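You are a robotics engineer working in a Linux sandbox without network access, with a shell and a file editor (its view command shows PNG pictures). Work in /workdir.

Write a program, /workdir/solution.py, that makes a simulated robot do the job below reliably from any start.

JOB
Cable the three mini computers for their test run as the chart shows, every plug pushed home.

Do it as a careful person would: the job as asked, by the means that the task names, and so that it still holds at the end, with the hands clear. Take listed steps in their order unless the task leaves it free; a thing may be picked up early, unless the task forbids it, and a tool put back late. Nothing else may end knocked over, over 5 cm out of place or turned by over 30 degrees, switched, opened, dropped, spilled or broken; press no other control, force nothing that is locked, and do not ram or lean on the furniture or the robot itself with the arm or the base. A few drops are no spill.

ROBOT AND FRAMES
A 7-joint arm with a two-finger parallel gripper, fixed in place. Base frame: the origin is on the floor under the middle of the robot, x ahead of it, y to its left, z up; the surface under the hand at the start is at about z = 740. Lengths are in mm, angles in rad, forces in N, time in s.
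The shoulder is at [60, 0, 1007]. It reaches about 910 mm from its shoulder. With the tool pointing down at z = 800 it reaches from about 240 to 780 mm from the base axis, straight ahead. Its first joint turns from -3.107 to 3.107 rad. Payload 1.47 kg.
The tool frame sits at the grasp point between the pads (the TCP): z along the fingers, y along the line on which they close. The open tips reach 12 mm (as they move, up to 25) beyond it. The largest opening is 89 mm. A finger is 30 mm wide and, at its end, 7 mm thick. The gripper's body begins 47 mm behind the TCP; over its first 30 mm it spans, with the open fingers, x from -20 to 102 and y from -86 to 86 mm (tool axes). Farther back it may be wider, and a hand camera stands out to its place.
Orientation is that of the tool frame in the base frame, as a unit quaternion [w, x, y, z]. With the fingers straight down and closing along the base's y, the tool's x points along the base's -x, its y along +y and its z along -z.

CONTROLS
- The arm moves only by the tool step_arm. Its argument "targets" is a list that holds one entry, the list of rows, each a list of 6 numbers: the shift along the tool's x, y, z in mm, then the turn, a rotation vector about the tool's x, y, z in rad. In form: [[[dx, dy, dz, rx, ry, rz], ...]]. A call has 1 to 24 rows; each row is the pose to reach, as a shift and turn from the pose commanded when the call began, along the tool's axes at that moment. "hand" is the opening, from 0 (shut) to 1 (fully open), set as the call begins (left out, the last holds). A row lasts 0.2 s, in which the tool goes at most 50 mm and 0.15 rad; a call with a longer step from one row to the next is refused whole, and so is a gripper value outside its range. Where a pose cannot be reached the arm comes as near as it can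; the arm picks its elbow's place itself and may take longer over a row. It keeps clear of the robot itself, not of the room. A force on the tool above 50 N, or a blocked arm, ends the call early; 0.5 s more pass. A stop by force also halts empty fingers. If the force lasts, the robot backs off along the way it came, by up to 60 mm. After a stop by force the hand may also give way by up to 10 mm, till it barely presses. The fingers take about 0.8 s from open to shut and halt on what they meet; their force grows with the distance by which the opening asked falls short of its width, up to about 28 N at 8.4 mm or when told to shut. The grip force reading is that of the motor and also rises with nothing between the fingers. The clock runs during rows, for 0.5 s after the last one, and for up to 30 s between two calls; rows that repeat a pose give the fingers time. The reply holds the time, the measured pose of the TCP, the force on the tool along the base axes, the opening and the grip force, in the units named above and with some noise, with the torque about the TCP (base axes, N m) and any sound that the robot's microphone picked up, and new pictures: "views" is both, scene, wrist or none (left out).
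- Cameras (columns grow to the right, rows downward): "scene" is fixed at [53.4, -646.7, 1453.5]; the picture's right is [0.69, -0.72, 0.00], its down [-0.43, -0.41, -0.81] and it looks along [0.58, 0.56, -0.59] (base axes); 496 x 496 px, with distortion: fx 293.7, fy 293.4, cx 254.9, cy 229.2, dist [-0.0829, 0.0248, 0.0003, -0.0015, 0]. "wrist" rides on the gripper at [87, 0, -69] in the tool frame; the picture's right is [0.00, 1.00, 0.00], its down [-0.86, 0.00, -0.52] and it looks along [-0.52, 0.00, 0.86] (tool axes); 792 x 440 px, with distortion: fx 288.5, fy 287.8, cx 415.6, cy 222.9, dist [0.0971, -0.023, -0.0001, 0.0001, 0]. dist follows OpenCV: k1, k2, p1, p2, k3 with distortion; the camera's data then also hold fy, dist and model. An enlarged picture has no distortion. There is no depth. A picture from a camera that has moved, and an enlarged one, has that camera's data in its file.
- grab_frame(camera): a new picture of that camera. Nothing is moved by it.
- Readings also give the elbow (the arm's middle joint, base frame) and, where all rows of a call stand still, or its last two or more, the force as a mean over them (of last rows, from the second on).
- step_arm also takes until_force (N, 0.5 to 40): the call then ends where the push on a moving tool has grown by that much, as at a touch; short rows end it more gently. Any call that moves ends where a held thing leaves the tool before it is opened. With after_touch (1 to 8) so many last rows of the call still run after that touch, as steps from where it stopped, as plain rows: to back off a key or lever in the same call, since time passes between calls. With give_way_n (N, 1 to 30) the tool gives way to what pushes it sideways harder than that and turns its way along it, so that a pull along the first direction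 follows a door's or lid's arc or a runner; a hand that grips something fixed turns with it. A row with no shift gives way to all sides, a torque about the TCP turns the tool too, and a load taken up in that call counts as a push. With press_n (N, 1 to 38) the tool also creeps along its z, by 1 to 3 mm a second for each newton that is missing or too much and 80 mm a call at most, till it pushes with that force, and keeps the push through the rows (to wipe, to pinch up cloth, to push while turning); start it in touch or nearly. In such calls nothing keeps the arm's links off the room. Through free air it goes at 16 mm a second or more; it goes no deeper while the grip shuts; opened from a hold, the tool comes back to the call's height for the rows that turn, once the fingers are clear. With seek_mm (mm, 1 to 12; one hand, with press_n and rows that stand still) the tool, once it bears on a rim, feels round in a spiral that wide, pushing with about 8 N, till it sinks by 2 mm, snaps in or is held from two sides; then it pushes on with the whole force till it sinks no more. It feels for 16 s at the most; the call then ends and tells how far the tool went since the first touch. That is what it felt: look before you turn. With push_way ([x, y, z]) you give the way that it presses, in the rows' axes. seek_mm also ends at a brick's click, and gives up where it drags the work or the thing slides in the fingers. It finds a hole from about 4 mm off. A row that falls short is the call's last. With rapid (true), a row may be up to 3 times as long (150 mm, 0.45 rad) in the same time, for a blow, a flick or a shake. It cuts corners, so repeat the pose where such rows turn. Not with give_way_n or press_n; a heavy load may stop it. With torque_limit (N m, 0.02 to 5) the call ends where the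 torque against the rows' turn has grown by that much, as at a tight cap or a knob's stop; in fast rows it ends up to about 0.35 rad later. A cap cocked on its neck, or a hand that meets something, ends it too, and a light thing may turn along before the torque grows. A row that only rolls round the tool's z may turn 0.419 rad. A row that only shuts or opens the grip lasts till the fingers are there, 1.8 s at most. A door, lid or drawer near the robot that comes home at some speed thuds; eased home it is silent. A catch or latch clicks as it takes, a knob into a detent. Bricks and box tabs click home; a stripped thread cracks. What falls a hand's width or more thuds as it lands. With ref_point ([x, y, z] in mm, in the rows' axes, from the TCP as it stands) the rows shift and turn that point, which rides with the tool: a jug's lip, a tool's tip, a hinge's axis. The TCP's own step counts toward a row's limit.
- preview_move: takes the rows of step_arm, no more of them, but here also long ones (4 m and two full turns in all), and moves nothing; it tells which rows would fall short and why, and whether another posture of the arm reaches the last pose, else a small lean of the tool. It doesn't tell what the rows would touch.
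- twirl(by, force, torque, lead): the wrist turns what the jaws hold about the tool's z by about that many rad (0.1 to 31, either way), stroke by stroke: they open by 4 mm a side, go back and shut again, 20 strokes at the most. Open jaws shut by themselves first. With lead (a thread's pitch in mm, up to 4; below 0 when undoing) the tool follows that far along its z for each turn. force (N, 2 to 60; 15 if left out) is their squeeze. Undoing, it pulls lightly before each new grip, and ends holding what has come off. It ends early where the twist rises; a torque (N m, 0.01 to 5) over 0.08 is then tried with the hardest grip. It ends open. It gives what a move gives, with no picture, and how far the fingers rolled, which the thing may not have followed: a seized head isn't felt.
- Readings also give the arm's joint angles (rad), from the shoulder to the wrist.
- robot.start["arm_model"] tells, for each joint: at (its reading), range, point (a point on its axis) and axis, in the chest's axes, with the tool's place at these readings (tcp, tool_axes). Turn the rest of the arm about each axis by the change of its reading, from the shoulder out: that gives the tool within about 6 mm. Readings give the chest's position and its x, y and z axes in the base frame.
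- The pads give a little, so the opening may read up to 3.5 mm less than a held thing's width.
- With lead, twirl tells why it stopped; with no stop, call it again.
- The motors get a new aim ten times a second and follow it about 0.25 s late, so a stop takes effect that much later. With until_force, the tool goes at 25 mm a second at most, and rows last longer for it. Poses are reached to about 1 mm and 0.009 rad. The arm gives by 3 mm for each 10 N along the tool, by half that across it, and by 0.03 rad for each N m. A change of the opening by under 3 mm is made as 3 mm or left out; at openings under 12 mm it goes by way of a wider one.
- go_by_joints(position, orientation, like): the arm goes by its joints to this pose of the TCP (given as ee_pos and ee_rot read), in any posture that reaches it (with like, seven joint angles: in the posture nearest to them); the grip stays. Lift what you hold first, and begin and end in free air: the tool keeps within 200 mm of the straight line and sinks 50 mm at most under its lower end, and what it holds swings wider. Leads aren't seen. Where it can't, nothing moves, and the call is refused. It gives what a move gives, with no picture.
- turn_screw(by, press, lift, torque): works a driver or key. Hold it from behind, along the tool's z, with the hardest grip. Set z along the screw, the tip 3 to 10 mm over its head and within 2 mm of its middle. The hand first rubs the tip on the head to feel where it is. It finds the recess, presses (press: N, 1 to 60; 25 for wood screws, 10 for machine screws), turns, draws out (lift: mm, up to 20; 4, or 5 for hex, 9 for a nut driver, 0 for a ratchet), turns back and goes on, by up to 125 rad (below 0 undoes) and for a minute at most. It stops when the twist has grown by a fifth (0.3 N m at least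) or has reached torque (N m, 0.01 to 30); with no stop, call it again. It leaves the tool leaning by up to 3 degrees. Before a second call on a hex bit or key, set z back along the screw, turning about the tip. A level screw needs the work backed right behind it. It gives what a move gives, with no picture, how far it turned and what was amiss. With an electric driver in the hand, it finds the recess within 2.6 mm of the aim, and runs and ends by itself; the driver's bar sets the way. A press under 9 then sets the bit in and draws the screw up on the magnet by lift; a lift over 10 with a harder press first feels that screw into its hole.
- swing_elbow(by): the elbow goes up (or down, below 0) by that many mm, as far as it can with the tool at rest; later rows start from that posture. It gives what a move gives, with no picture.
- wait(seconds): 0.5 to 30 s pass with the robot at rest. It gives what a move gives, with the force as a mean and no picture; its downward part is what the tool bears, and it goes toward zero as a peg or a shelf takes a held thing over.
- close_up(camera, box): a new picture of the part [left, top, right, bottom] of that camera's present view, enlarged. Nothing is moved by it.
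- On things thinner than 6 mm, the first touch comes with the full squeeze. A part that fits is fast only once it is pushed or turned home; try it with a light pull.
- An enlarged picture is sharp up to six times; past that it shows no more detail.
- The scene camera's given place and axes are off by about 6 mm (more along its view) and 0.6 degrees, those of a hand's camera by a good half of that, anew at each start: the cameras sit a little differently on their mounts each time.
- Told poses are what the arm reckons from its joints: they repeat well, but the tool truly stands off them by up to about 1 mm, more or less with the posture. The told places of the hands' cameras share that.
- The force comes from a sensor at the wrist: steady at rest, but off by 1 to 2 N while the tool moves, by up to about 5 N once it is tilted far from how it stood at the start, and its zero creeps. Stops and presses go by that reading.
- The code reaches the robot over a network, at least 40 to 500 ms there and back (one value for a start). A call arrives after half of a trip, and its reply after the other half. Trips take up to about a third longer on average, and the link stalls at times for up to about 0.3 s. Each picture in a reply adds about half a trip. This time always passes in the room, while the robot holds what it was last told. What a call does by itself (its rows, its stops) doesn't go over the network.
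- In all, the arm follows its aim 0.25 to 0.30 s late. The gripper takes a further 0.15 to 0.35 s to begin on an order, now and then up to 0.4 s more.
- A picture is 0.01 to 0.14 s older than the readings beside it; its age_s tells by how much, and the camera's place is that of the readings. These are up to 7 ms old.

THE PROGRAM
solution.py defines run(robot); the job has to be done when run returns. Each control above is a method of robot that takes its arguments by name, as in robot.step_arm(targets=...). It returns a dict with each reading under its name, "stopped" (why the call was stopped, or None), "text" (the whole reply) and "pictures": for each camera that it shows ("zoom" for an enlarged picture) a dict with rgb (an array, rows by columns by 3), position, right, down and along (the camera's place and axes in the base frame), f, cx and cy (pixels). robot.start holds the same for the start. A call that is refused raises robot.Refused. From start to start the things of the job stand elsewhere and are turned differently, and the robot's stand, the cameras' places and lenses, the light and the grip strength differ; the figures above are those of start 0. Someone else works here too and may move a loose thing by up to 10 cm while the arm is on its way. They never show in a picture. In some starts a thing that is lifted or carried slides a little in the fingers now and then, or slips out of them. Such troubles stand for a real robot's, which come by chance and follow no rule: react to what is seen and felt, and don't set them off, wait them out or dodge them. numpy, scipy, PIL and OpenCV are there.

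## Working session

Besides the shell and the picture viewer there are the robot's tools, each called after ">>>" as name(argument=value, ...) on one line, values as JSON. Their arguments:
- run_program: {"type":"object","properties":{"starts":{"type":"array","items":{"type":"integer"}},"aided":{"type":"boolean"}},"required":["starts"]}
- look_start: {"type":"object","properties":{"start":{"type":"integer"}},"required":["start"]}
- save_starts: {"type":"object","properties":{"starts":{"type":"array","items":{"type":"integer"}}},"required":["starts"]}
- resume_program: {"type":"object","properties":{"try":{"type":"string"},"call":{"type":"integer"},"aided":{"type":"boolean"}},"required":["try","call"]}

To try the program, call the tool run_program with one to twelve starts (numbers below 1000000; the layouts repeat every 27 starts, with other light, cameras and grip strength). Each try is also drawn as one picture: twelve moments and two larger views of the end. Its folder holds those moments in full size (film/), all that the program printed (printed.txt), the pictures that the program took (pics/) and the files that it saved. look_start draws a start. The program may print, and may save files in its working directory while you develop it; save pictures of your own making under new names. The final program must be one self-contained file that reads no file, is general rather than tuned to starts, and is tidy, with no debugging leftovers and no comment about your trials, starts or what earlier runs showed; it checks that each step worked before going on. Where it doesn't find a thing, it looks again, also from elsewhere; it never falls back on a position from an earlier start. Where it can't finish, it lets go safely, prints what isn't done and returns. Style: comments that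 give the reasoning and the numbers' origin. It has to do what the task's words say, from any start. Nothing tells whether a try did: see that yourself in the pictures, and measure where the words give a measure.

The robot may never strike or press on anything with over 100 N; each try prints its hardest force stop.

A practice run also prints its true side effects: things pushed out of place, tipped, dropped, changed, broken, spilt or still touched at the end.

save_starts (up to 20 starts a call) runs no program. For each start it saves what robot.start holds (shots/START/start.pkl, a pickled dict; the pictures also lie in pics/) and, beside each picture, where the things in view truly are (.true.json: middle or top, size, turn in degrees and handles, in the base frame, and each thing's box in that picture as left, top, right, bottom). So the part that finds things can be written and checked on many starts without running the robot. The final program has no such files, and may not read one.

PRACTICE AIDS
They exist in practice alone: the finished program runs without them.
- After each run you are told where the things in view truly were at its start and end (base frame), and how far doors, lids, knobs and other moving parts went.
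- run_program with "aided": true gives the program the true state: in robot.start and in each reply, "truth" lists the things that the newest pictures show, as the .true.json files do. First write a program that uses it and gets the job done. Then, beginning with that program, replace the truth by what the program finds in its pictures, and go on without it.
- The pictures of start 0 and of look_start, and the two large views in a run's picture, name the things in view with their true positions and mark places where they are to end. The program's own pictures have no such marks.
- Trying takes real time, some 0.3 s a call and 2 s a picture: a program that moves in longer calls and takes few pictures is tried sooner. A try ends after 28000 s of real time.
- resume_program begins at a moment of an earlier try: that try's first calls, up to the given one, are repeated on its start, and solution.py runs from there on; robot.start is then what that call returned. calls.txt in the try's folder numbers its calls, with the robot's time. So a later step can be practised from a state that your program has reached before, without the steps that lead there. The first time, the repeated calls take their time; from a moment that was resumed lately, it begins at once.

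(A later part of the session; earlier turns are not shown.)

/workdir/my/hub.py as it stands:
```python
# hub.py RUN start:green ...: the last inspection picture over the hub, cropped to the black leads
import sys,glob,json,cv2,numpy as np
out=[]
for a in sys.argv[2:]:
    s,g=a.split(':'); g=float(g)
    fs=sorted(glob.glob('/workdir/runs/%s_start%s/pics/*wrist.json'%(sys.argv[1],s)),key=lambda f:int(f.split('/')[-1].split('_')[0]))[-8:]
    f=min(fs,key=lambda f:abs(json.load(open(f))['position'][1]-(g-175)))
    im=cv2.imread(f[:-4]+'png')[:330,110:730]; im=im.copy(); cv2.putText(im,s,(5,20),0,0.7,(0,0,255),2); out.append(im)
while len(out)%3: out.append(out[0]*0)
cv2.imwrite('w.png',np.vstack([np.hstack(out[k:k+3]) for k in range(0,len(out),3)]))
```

View /workdir/my/w2.png

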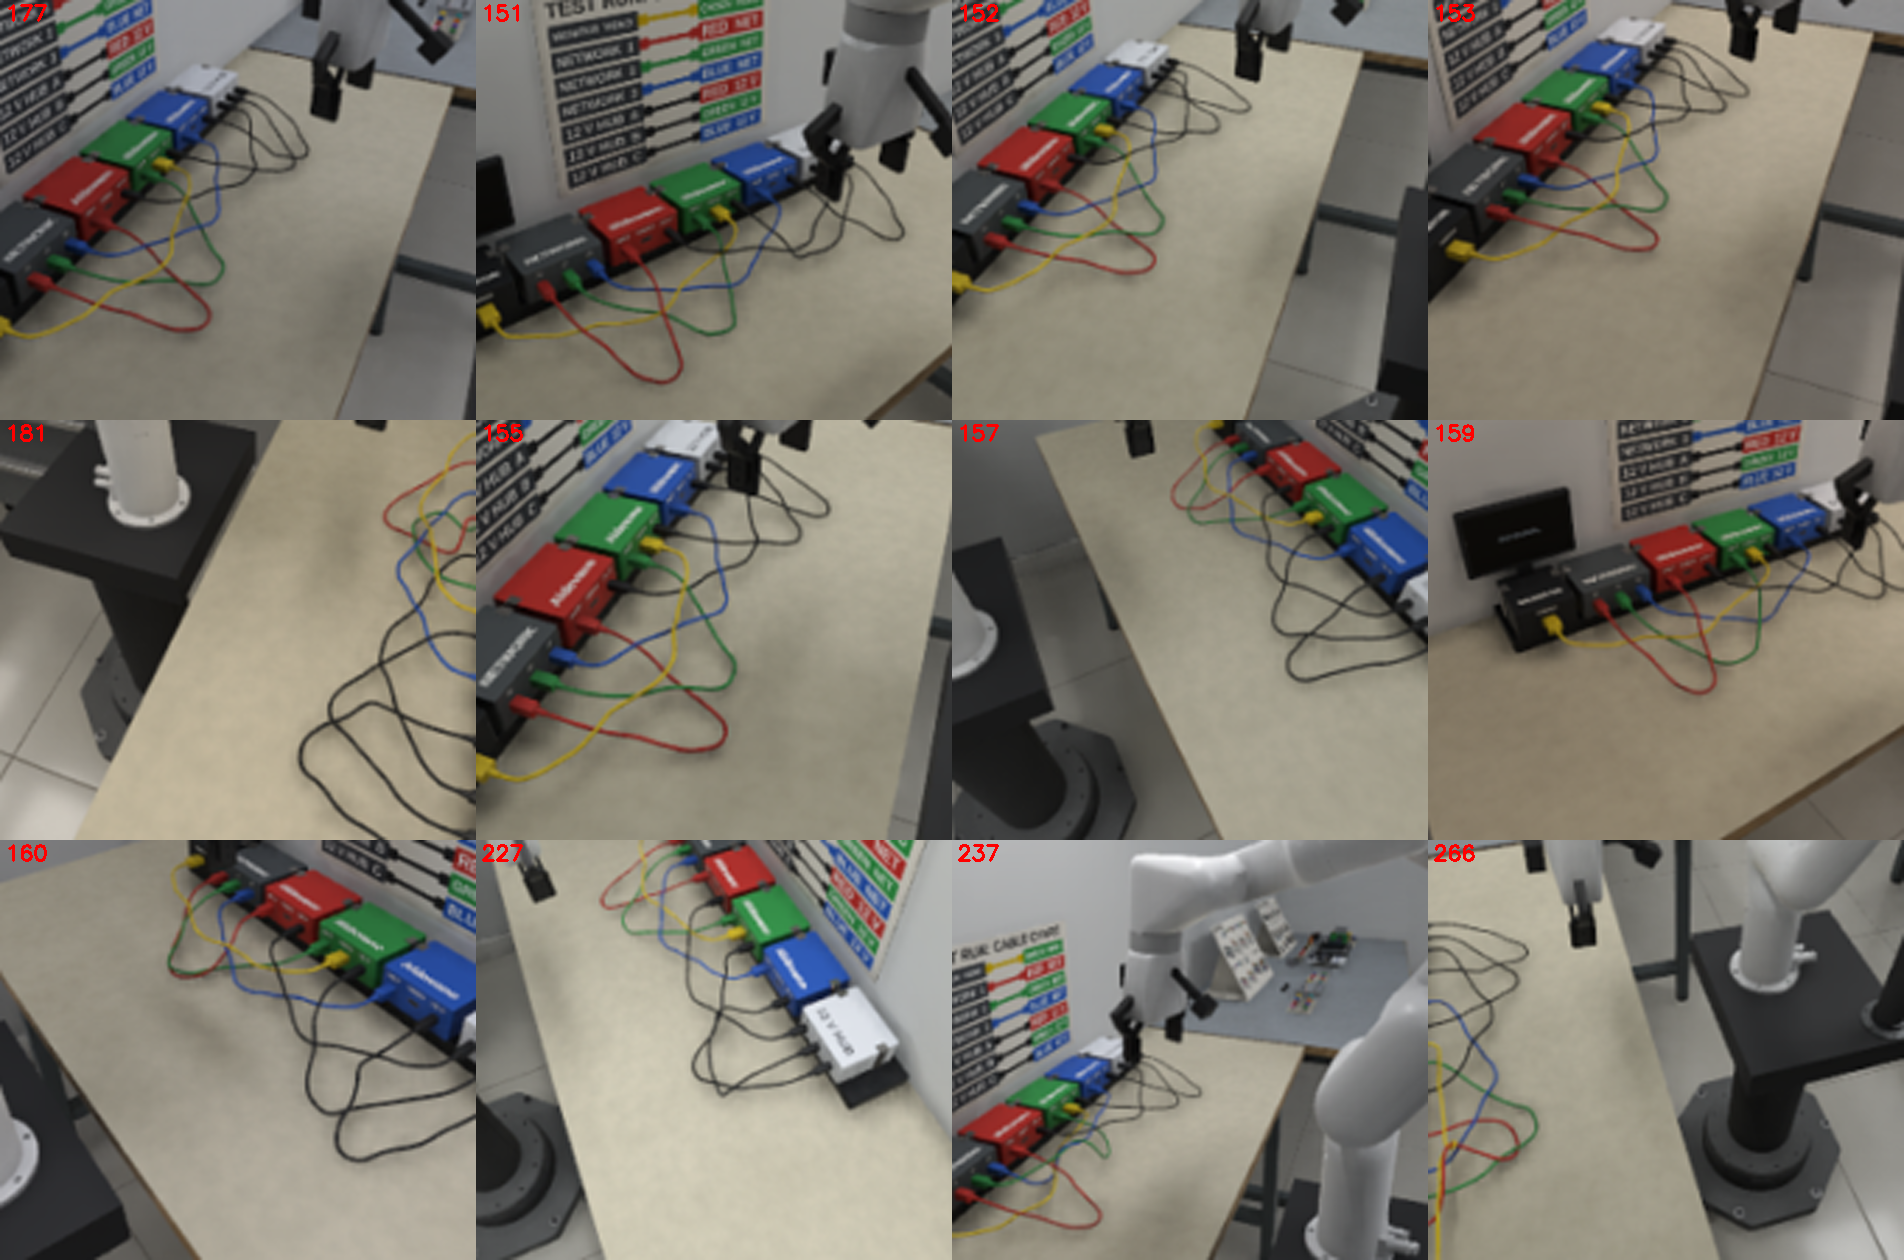

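View /workdir/my/w3.png

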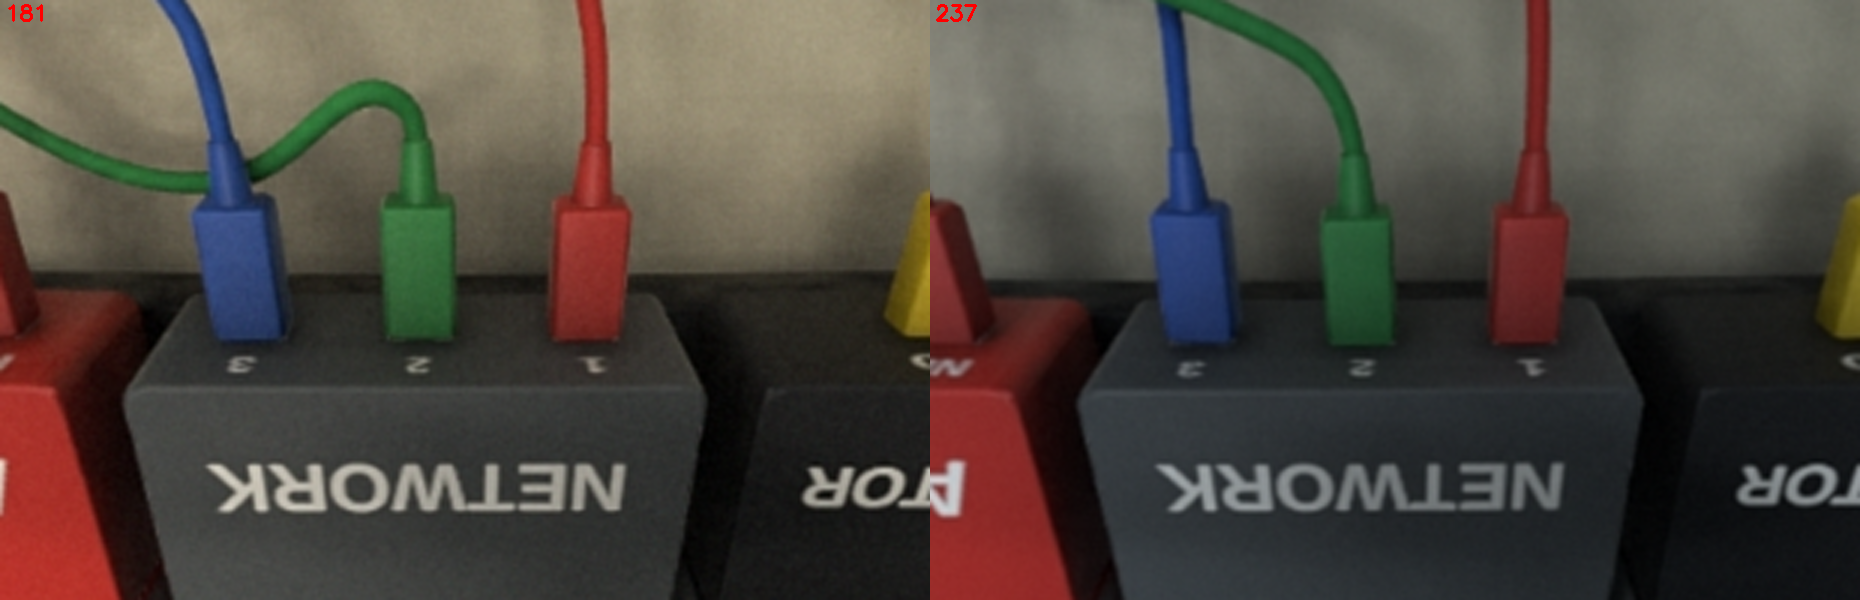

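>>> run_program(starts=[244,409,161])

```text
start 244: the program ran to its end; ended at 1294 s after 510 calls; force stops 0; side effects: none; picture: runs/046_start244/film.png
truly, at the start (base frame, mm): yellow video lead middle [420.0, 409.0, 743.0]; yellow video plug middle [541.0, 456.0, 746.0], turned -78.0 degrees; yellow video plug middle [549.0, 414.0, 746.0], turned -78.0 degrees; red network lead middle [460.0, 283.0, 743.0]; red network plug middle [581.0, 276.0, 746.0], turned -103.0 degrees; red network plug middle [571.0, 235.0, 746.0], turned -103.0 degrees; green network lead middle [348.0, 158.0, 744.0]; green network plug middle [465.0, 185.0, 746.0], turned -89.0 degrees; green network plug middle [469.0, 146.0, 747.0], turned -86.0 degrees; blue network lead middle [408.0, 127.0, 744.0]; blue network plug middle [523.0, 87.0, 746.0], turned -119.0 degrees; blue network plug middle [500.0, 51.0, 746.0], turned -117.0 degrees; black power lead middle [424.0, -2.0, 743.0]; black power plug middle [544.0, -5.0, 746.0], turned -102.0 degrees; black power plug middle [535.0, -47.0, 746.0], turned -102.0 degrees; black power lead middle [429.0, -134.0, 743.0]
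truly, at the end (base frame, mm): yellow video lead middle [540.0, 241.0, 780.0]; yellow video plug middle [615.0, 425.0, 788.0], turned -88.0 degrees; yellow video plug middle [615.0, 58.0, 788.0], turned -90.0 degrees; red network lead middle [504.0, 285.0, 764.0]; red network plug middle [617.0, 348.0, 788.0], turned -89.0 degrees; red network plug middle [617.0, 221.0, 788.0], turned -90.0 degrees; green network lead middle [513.0, 204.0, 766.0]; green network plug middle [617.0, 312.0, 788.0], turned -89.0 degrees; green network plug middle [617.0, 94.0, 788.0], turned -91.0 degrees; blue network lead middle [535.0, 122.0, 776.0]; blue network plug middle [617.0, 276.0, 788.0], turned -89.0 degrees; blue network plug middle [617.0, -33.0, 788.0], turned -91.0 degrees; black power lead middle [514.0, -89.0, 766.0]; black power plug middle [615.0, 22.0, 788.0], turned -90.0 degrees; black power plug middle [615.0, -199.0, 788.0], turned -91.0 degrees; black power lead middle [537.0, -6.0, 777.0]

start 409: the program ran to its end; ended at 2802 s after 982 calls; force stops 0; side effects: none; picture: runs/046_start409/film.png
truly, at the start (base frame, mm): yellow video lead middle [402.0, 275.0, 743.0]; yellow video plug middle [522.0, 321.0, 746.0], turned -78.0 degrees; yellow video plug middle [531.0, 280.0, 746.0], turned -78.0 degrees; red network lead middle [320.0, 94.0, 743.0]; red network plug middle [418.0, 165.0, 746.0], turned -64.0 degrees; red network plug middle [436.0, 127.0, 746.0], turned -64.0 degrees; green network lead middle [407.0, -5.0, 748.0]; green network plug middle [503.0, 68.0, 747.0], turned -62.0 degrees; green network plug middle [523.0, 30.0, 746.0], turned -62.0 degrees; blue network lead middle [404.0, -37.0, 746.0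]; blue network plug middle [525.0, -26.0, 747.0], turned -94.0 degrees; blue network plug middle [519.0, -54.0, 747.0], turned -87.0 degrees; black power lead middle [394.0, -61.0, 746.0]; black power plug middle [503.0, -110.0, 746.0], turned -124.0 degrees; black power plug middle [478.0, -145.0, 746.0], turned -125.0 degrees; black power lead middle [462.0, -283.0, 743.0]
truly, at the end (base frame, mm): yellow video lead middle [541.0, 140.0, 775.0]; yellow video plug middle [615.0, 324.0, 788.0], turned -89.0 degrees; yellow video plug middle [615.0, -41.0, 788.0], turned -91.0 degrees; red network lead middle [508.0, 181.0, 762.0]; red network plug middle [617.0, 248.0, 788.0], turned -91.0 degrees; red network plug middle [617.0, 121.0, 788.0], turned -90.0 degrees; green network lead middle [554.0, 53.0, 770.0]; green network plug middle [617.0, 211.0, 788.0], turned -88.0 degrees; green network plug middle [617.0, -6.0, 788.0], turned 90.0 degrees; blue network lead middle [556.0, 13.0, 768.0]; blue network plug middle [617.0, 175.0, 788.0], turned -88.0 degrees; blue network plug middle [617.0, -134.0, 788.0], turned -88.0 degrees; black power lead middle [557.0, -138.0, 775.0]; black power plug middle [615.0, -78.0, 788.0], turned -91.0 degrees; black power plug middle [615.0, -299.0, 788.0], turned -93.0 degrees; black power lead middle [553.0, -105.0, 766.0]

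start 161: the program ran to its end; ended at 1347 s after 471 calls; force stops 0; side effects: none; picture: runs/046_start161/film.png
truly, at the start (base frame, mm): yellow video lead middle [430.0, 302.0, 743.0]; yellow video plug middle [557.0, 285.0, 746.0], turned -107.0 degrees; yellow video plug middle [545.0, 245.0, 746.0], turned -107.0 degrees; red network lead middle [403.0, 178.0, 743.0]; red network plug middle [515.0, 130.0, 746.0], turned -123.0 degrees; red network plug middle [492.0, 95.0, 746.0], turned -123.0 degrees; green network lead middle [355.0, 41.0, 743.0]; green network plug middle [475.0, 21.0, 746.0], turned -110.0 degrees; green network plug middle [461.0, -19.0, 746.0], turned -110.0 degrees; blue network lead middle [471.0, -45.0, 743.0]; blue network plug middle [582.0, 6.0, 746.0], turned -98.0 degrees; blue network plug middle [576.0, -36.0, 746.0], turned -98.0 degrees; black power lead middle [390.0, -186.0, 743.0]; black power plug middle [509.0, -169.0, 746.0], turned -92.0 degrees; black power plug middle [507.0, -211.0, 746.0], turned -92.0 degrees; black power lead middle [466.0, -274.0, 743.0]
truly, at the end (base frame, mm): yellow video lead middle [540.0, 91.0, 778.0]; yellow video plug middle [615.0, 275.0, 788.0], turned -89.0 degrees; yellow video plug middle [615.0, -91.0, 788.0], turned -91.0 degrees; red network lead middle [504.0, 132.0, 763.0]; red network plug middle [617.0, 198.0, 788.0], turned -90.0 degrees; red network plug middle [617.0, 71.0, 788.0], turned -90.0 degrees; green network lead middle [513.0, 53.0, 765.0]; green network plug middle [617.0, 162.0, 788.0], turned -90.0 degrees; green network plug middle [617.0, -56.0, 788.0], turned -91.0 degrees; blue network lead middle [542.0, -31.0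, 771.0]; blue network plug middle [617.0, 126.0, 788.0], turned -89.0 degrees; blue network plug middle [617.0, -183.0, 788.0], turned -91.0 degrees; black power lead middle [535.0, -157.0, 778.0]; black power plug middle [615.0, -1.0, 788.0], turned -89.0 degrees; black power plug middle [615.0, -314.0, 788.0], turned -91.0 degrees; black power lead middle [504.0, -319.0, 765.0]
```

```bash
cd /workdir/runs; for d in 046_*; do echo "$d: $(wc -c < $d/printed.txt) bytes"; cat $d/printed.txt; done; cd /workdir/my; cmp final_v20.py ../solution.py && echo same; python3 hub.py 046 244:58 409:-41 161:-91; cd /workdir/runs/046_start409; python3 -c "
import cv2,numpy as np,glob
fs=sorted(glob.glob('pics/*wrist.png'),key=lambda f:int(f.split('/')[-1].split('_')[0]))[-8:-2]
o=[cv2.imread(f) for f in fs]
for im,f in zip(o,fs): cv2.putText(im,f,(5,20),0,0.7,(0,0,255),2)
cv2.imwrite('/workdir/my/w2.png',np.vstack([np.hstack(o[k:k+2]) for k in range(0,6,2)]))
"; head -5 calls.txt
```

```text
046_start161: 0 bytes
046_start244: 0 bytes
046_start409: 0 bytes
same
1 1.8 s step_arm
2 3.4 s go_by_joints
3 5.8 s step_arm
4 9.0 s step_arm
5 12.3 s step_arm
```

View /workdir/my/w.png

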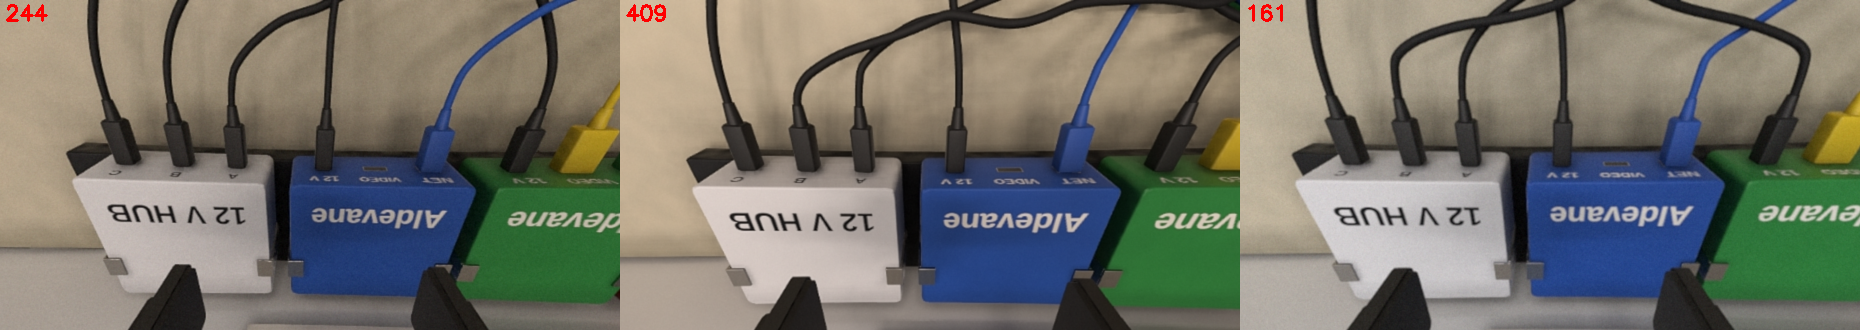

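View /workdir/my/w2.png

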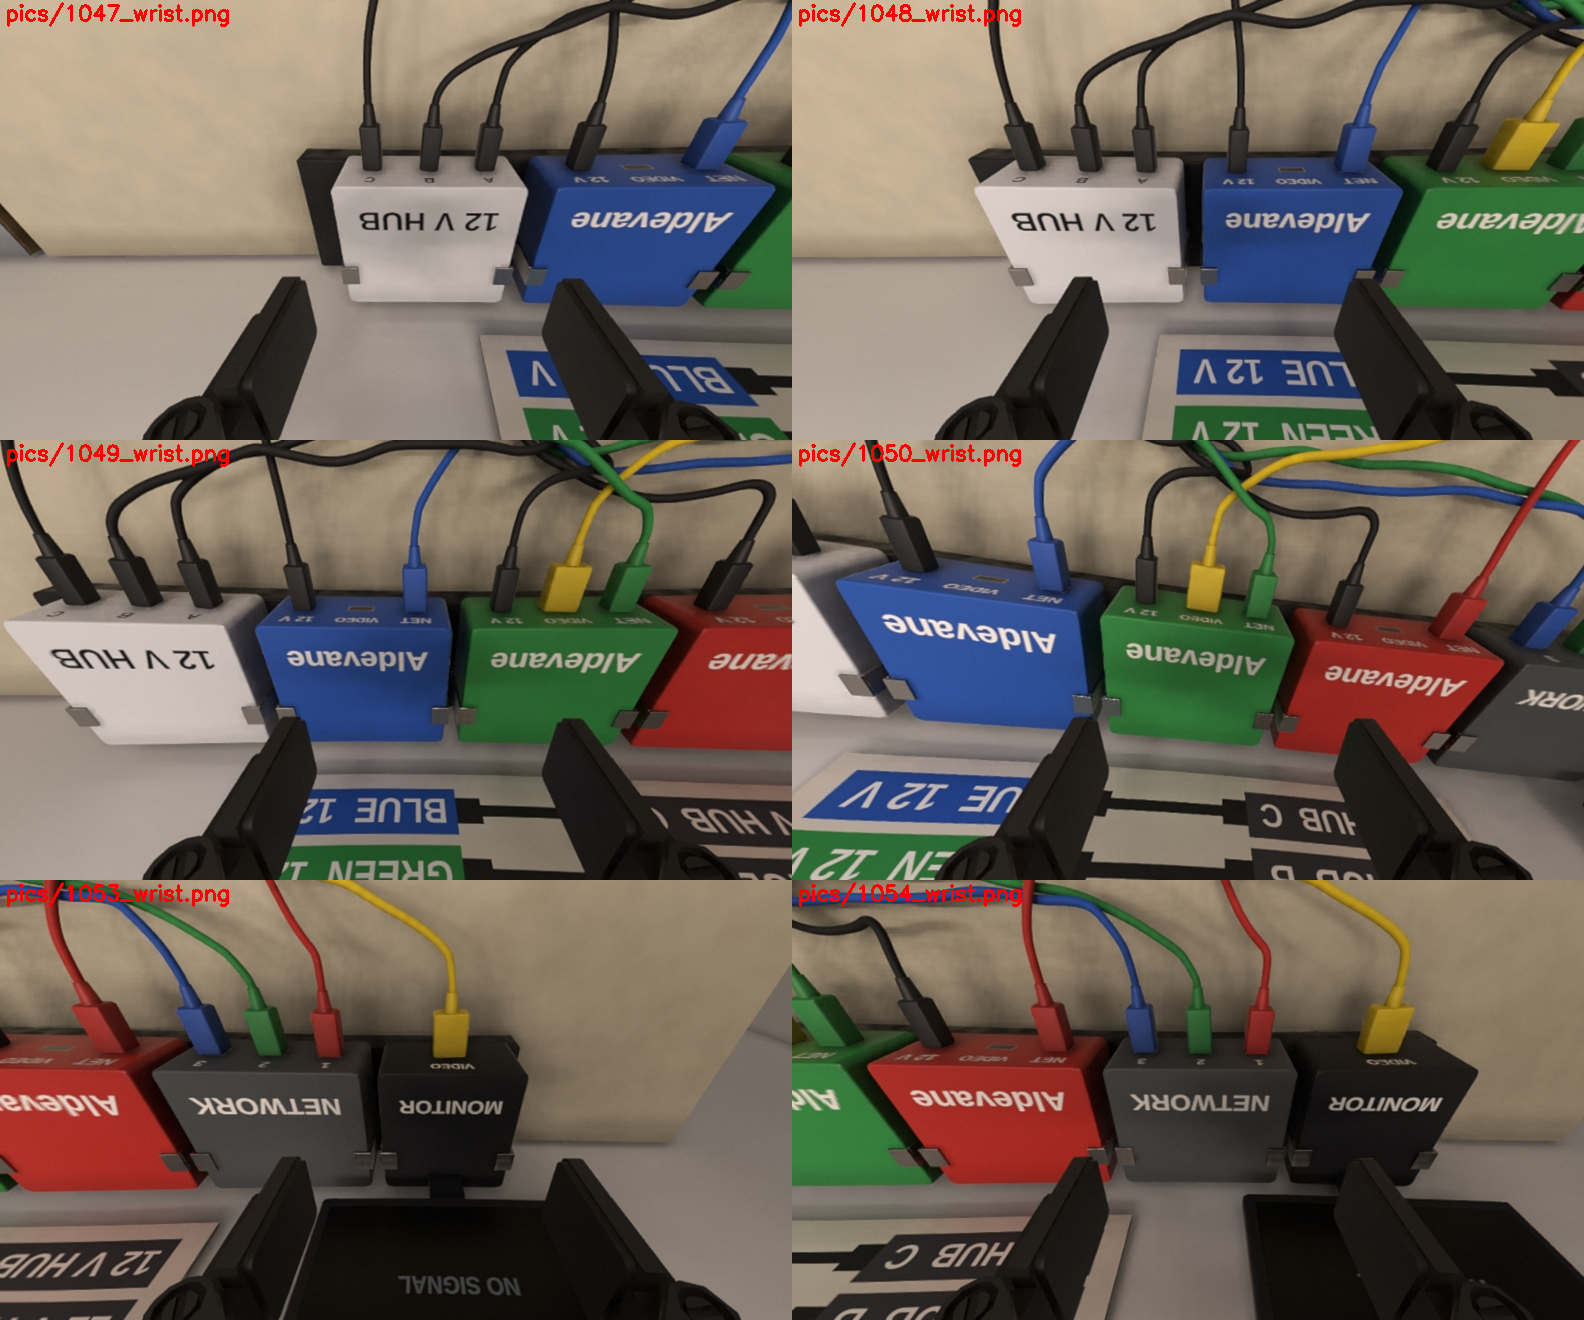

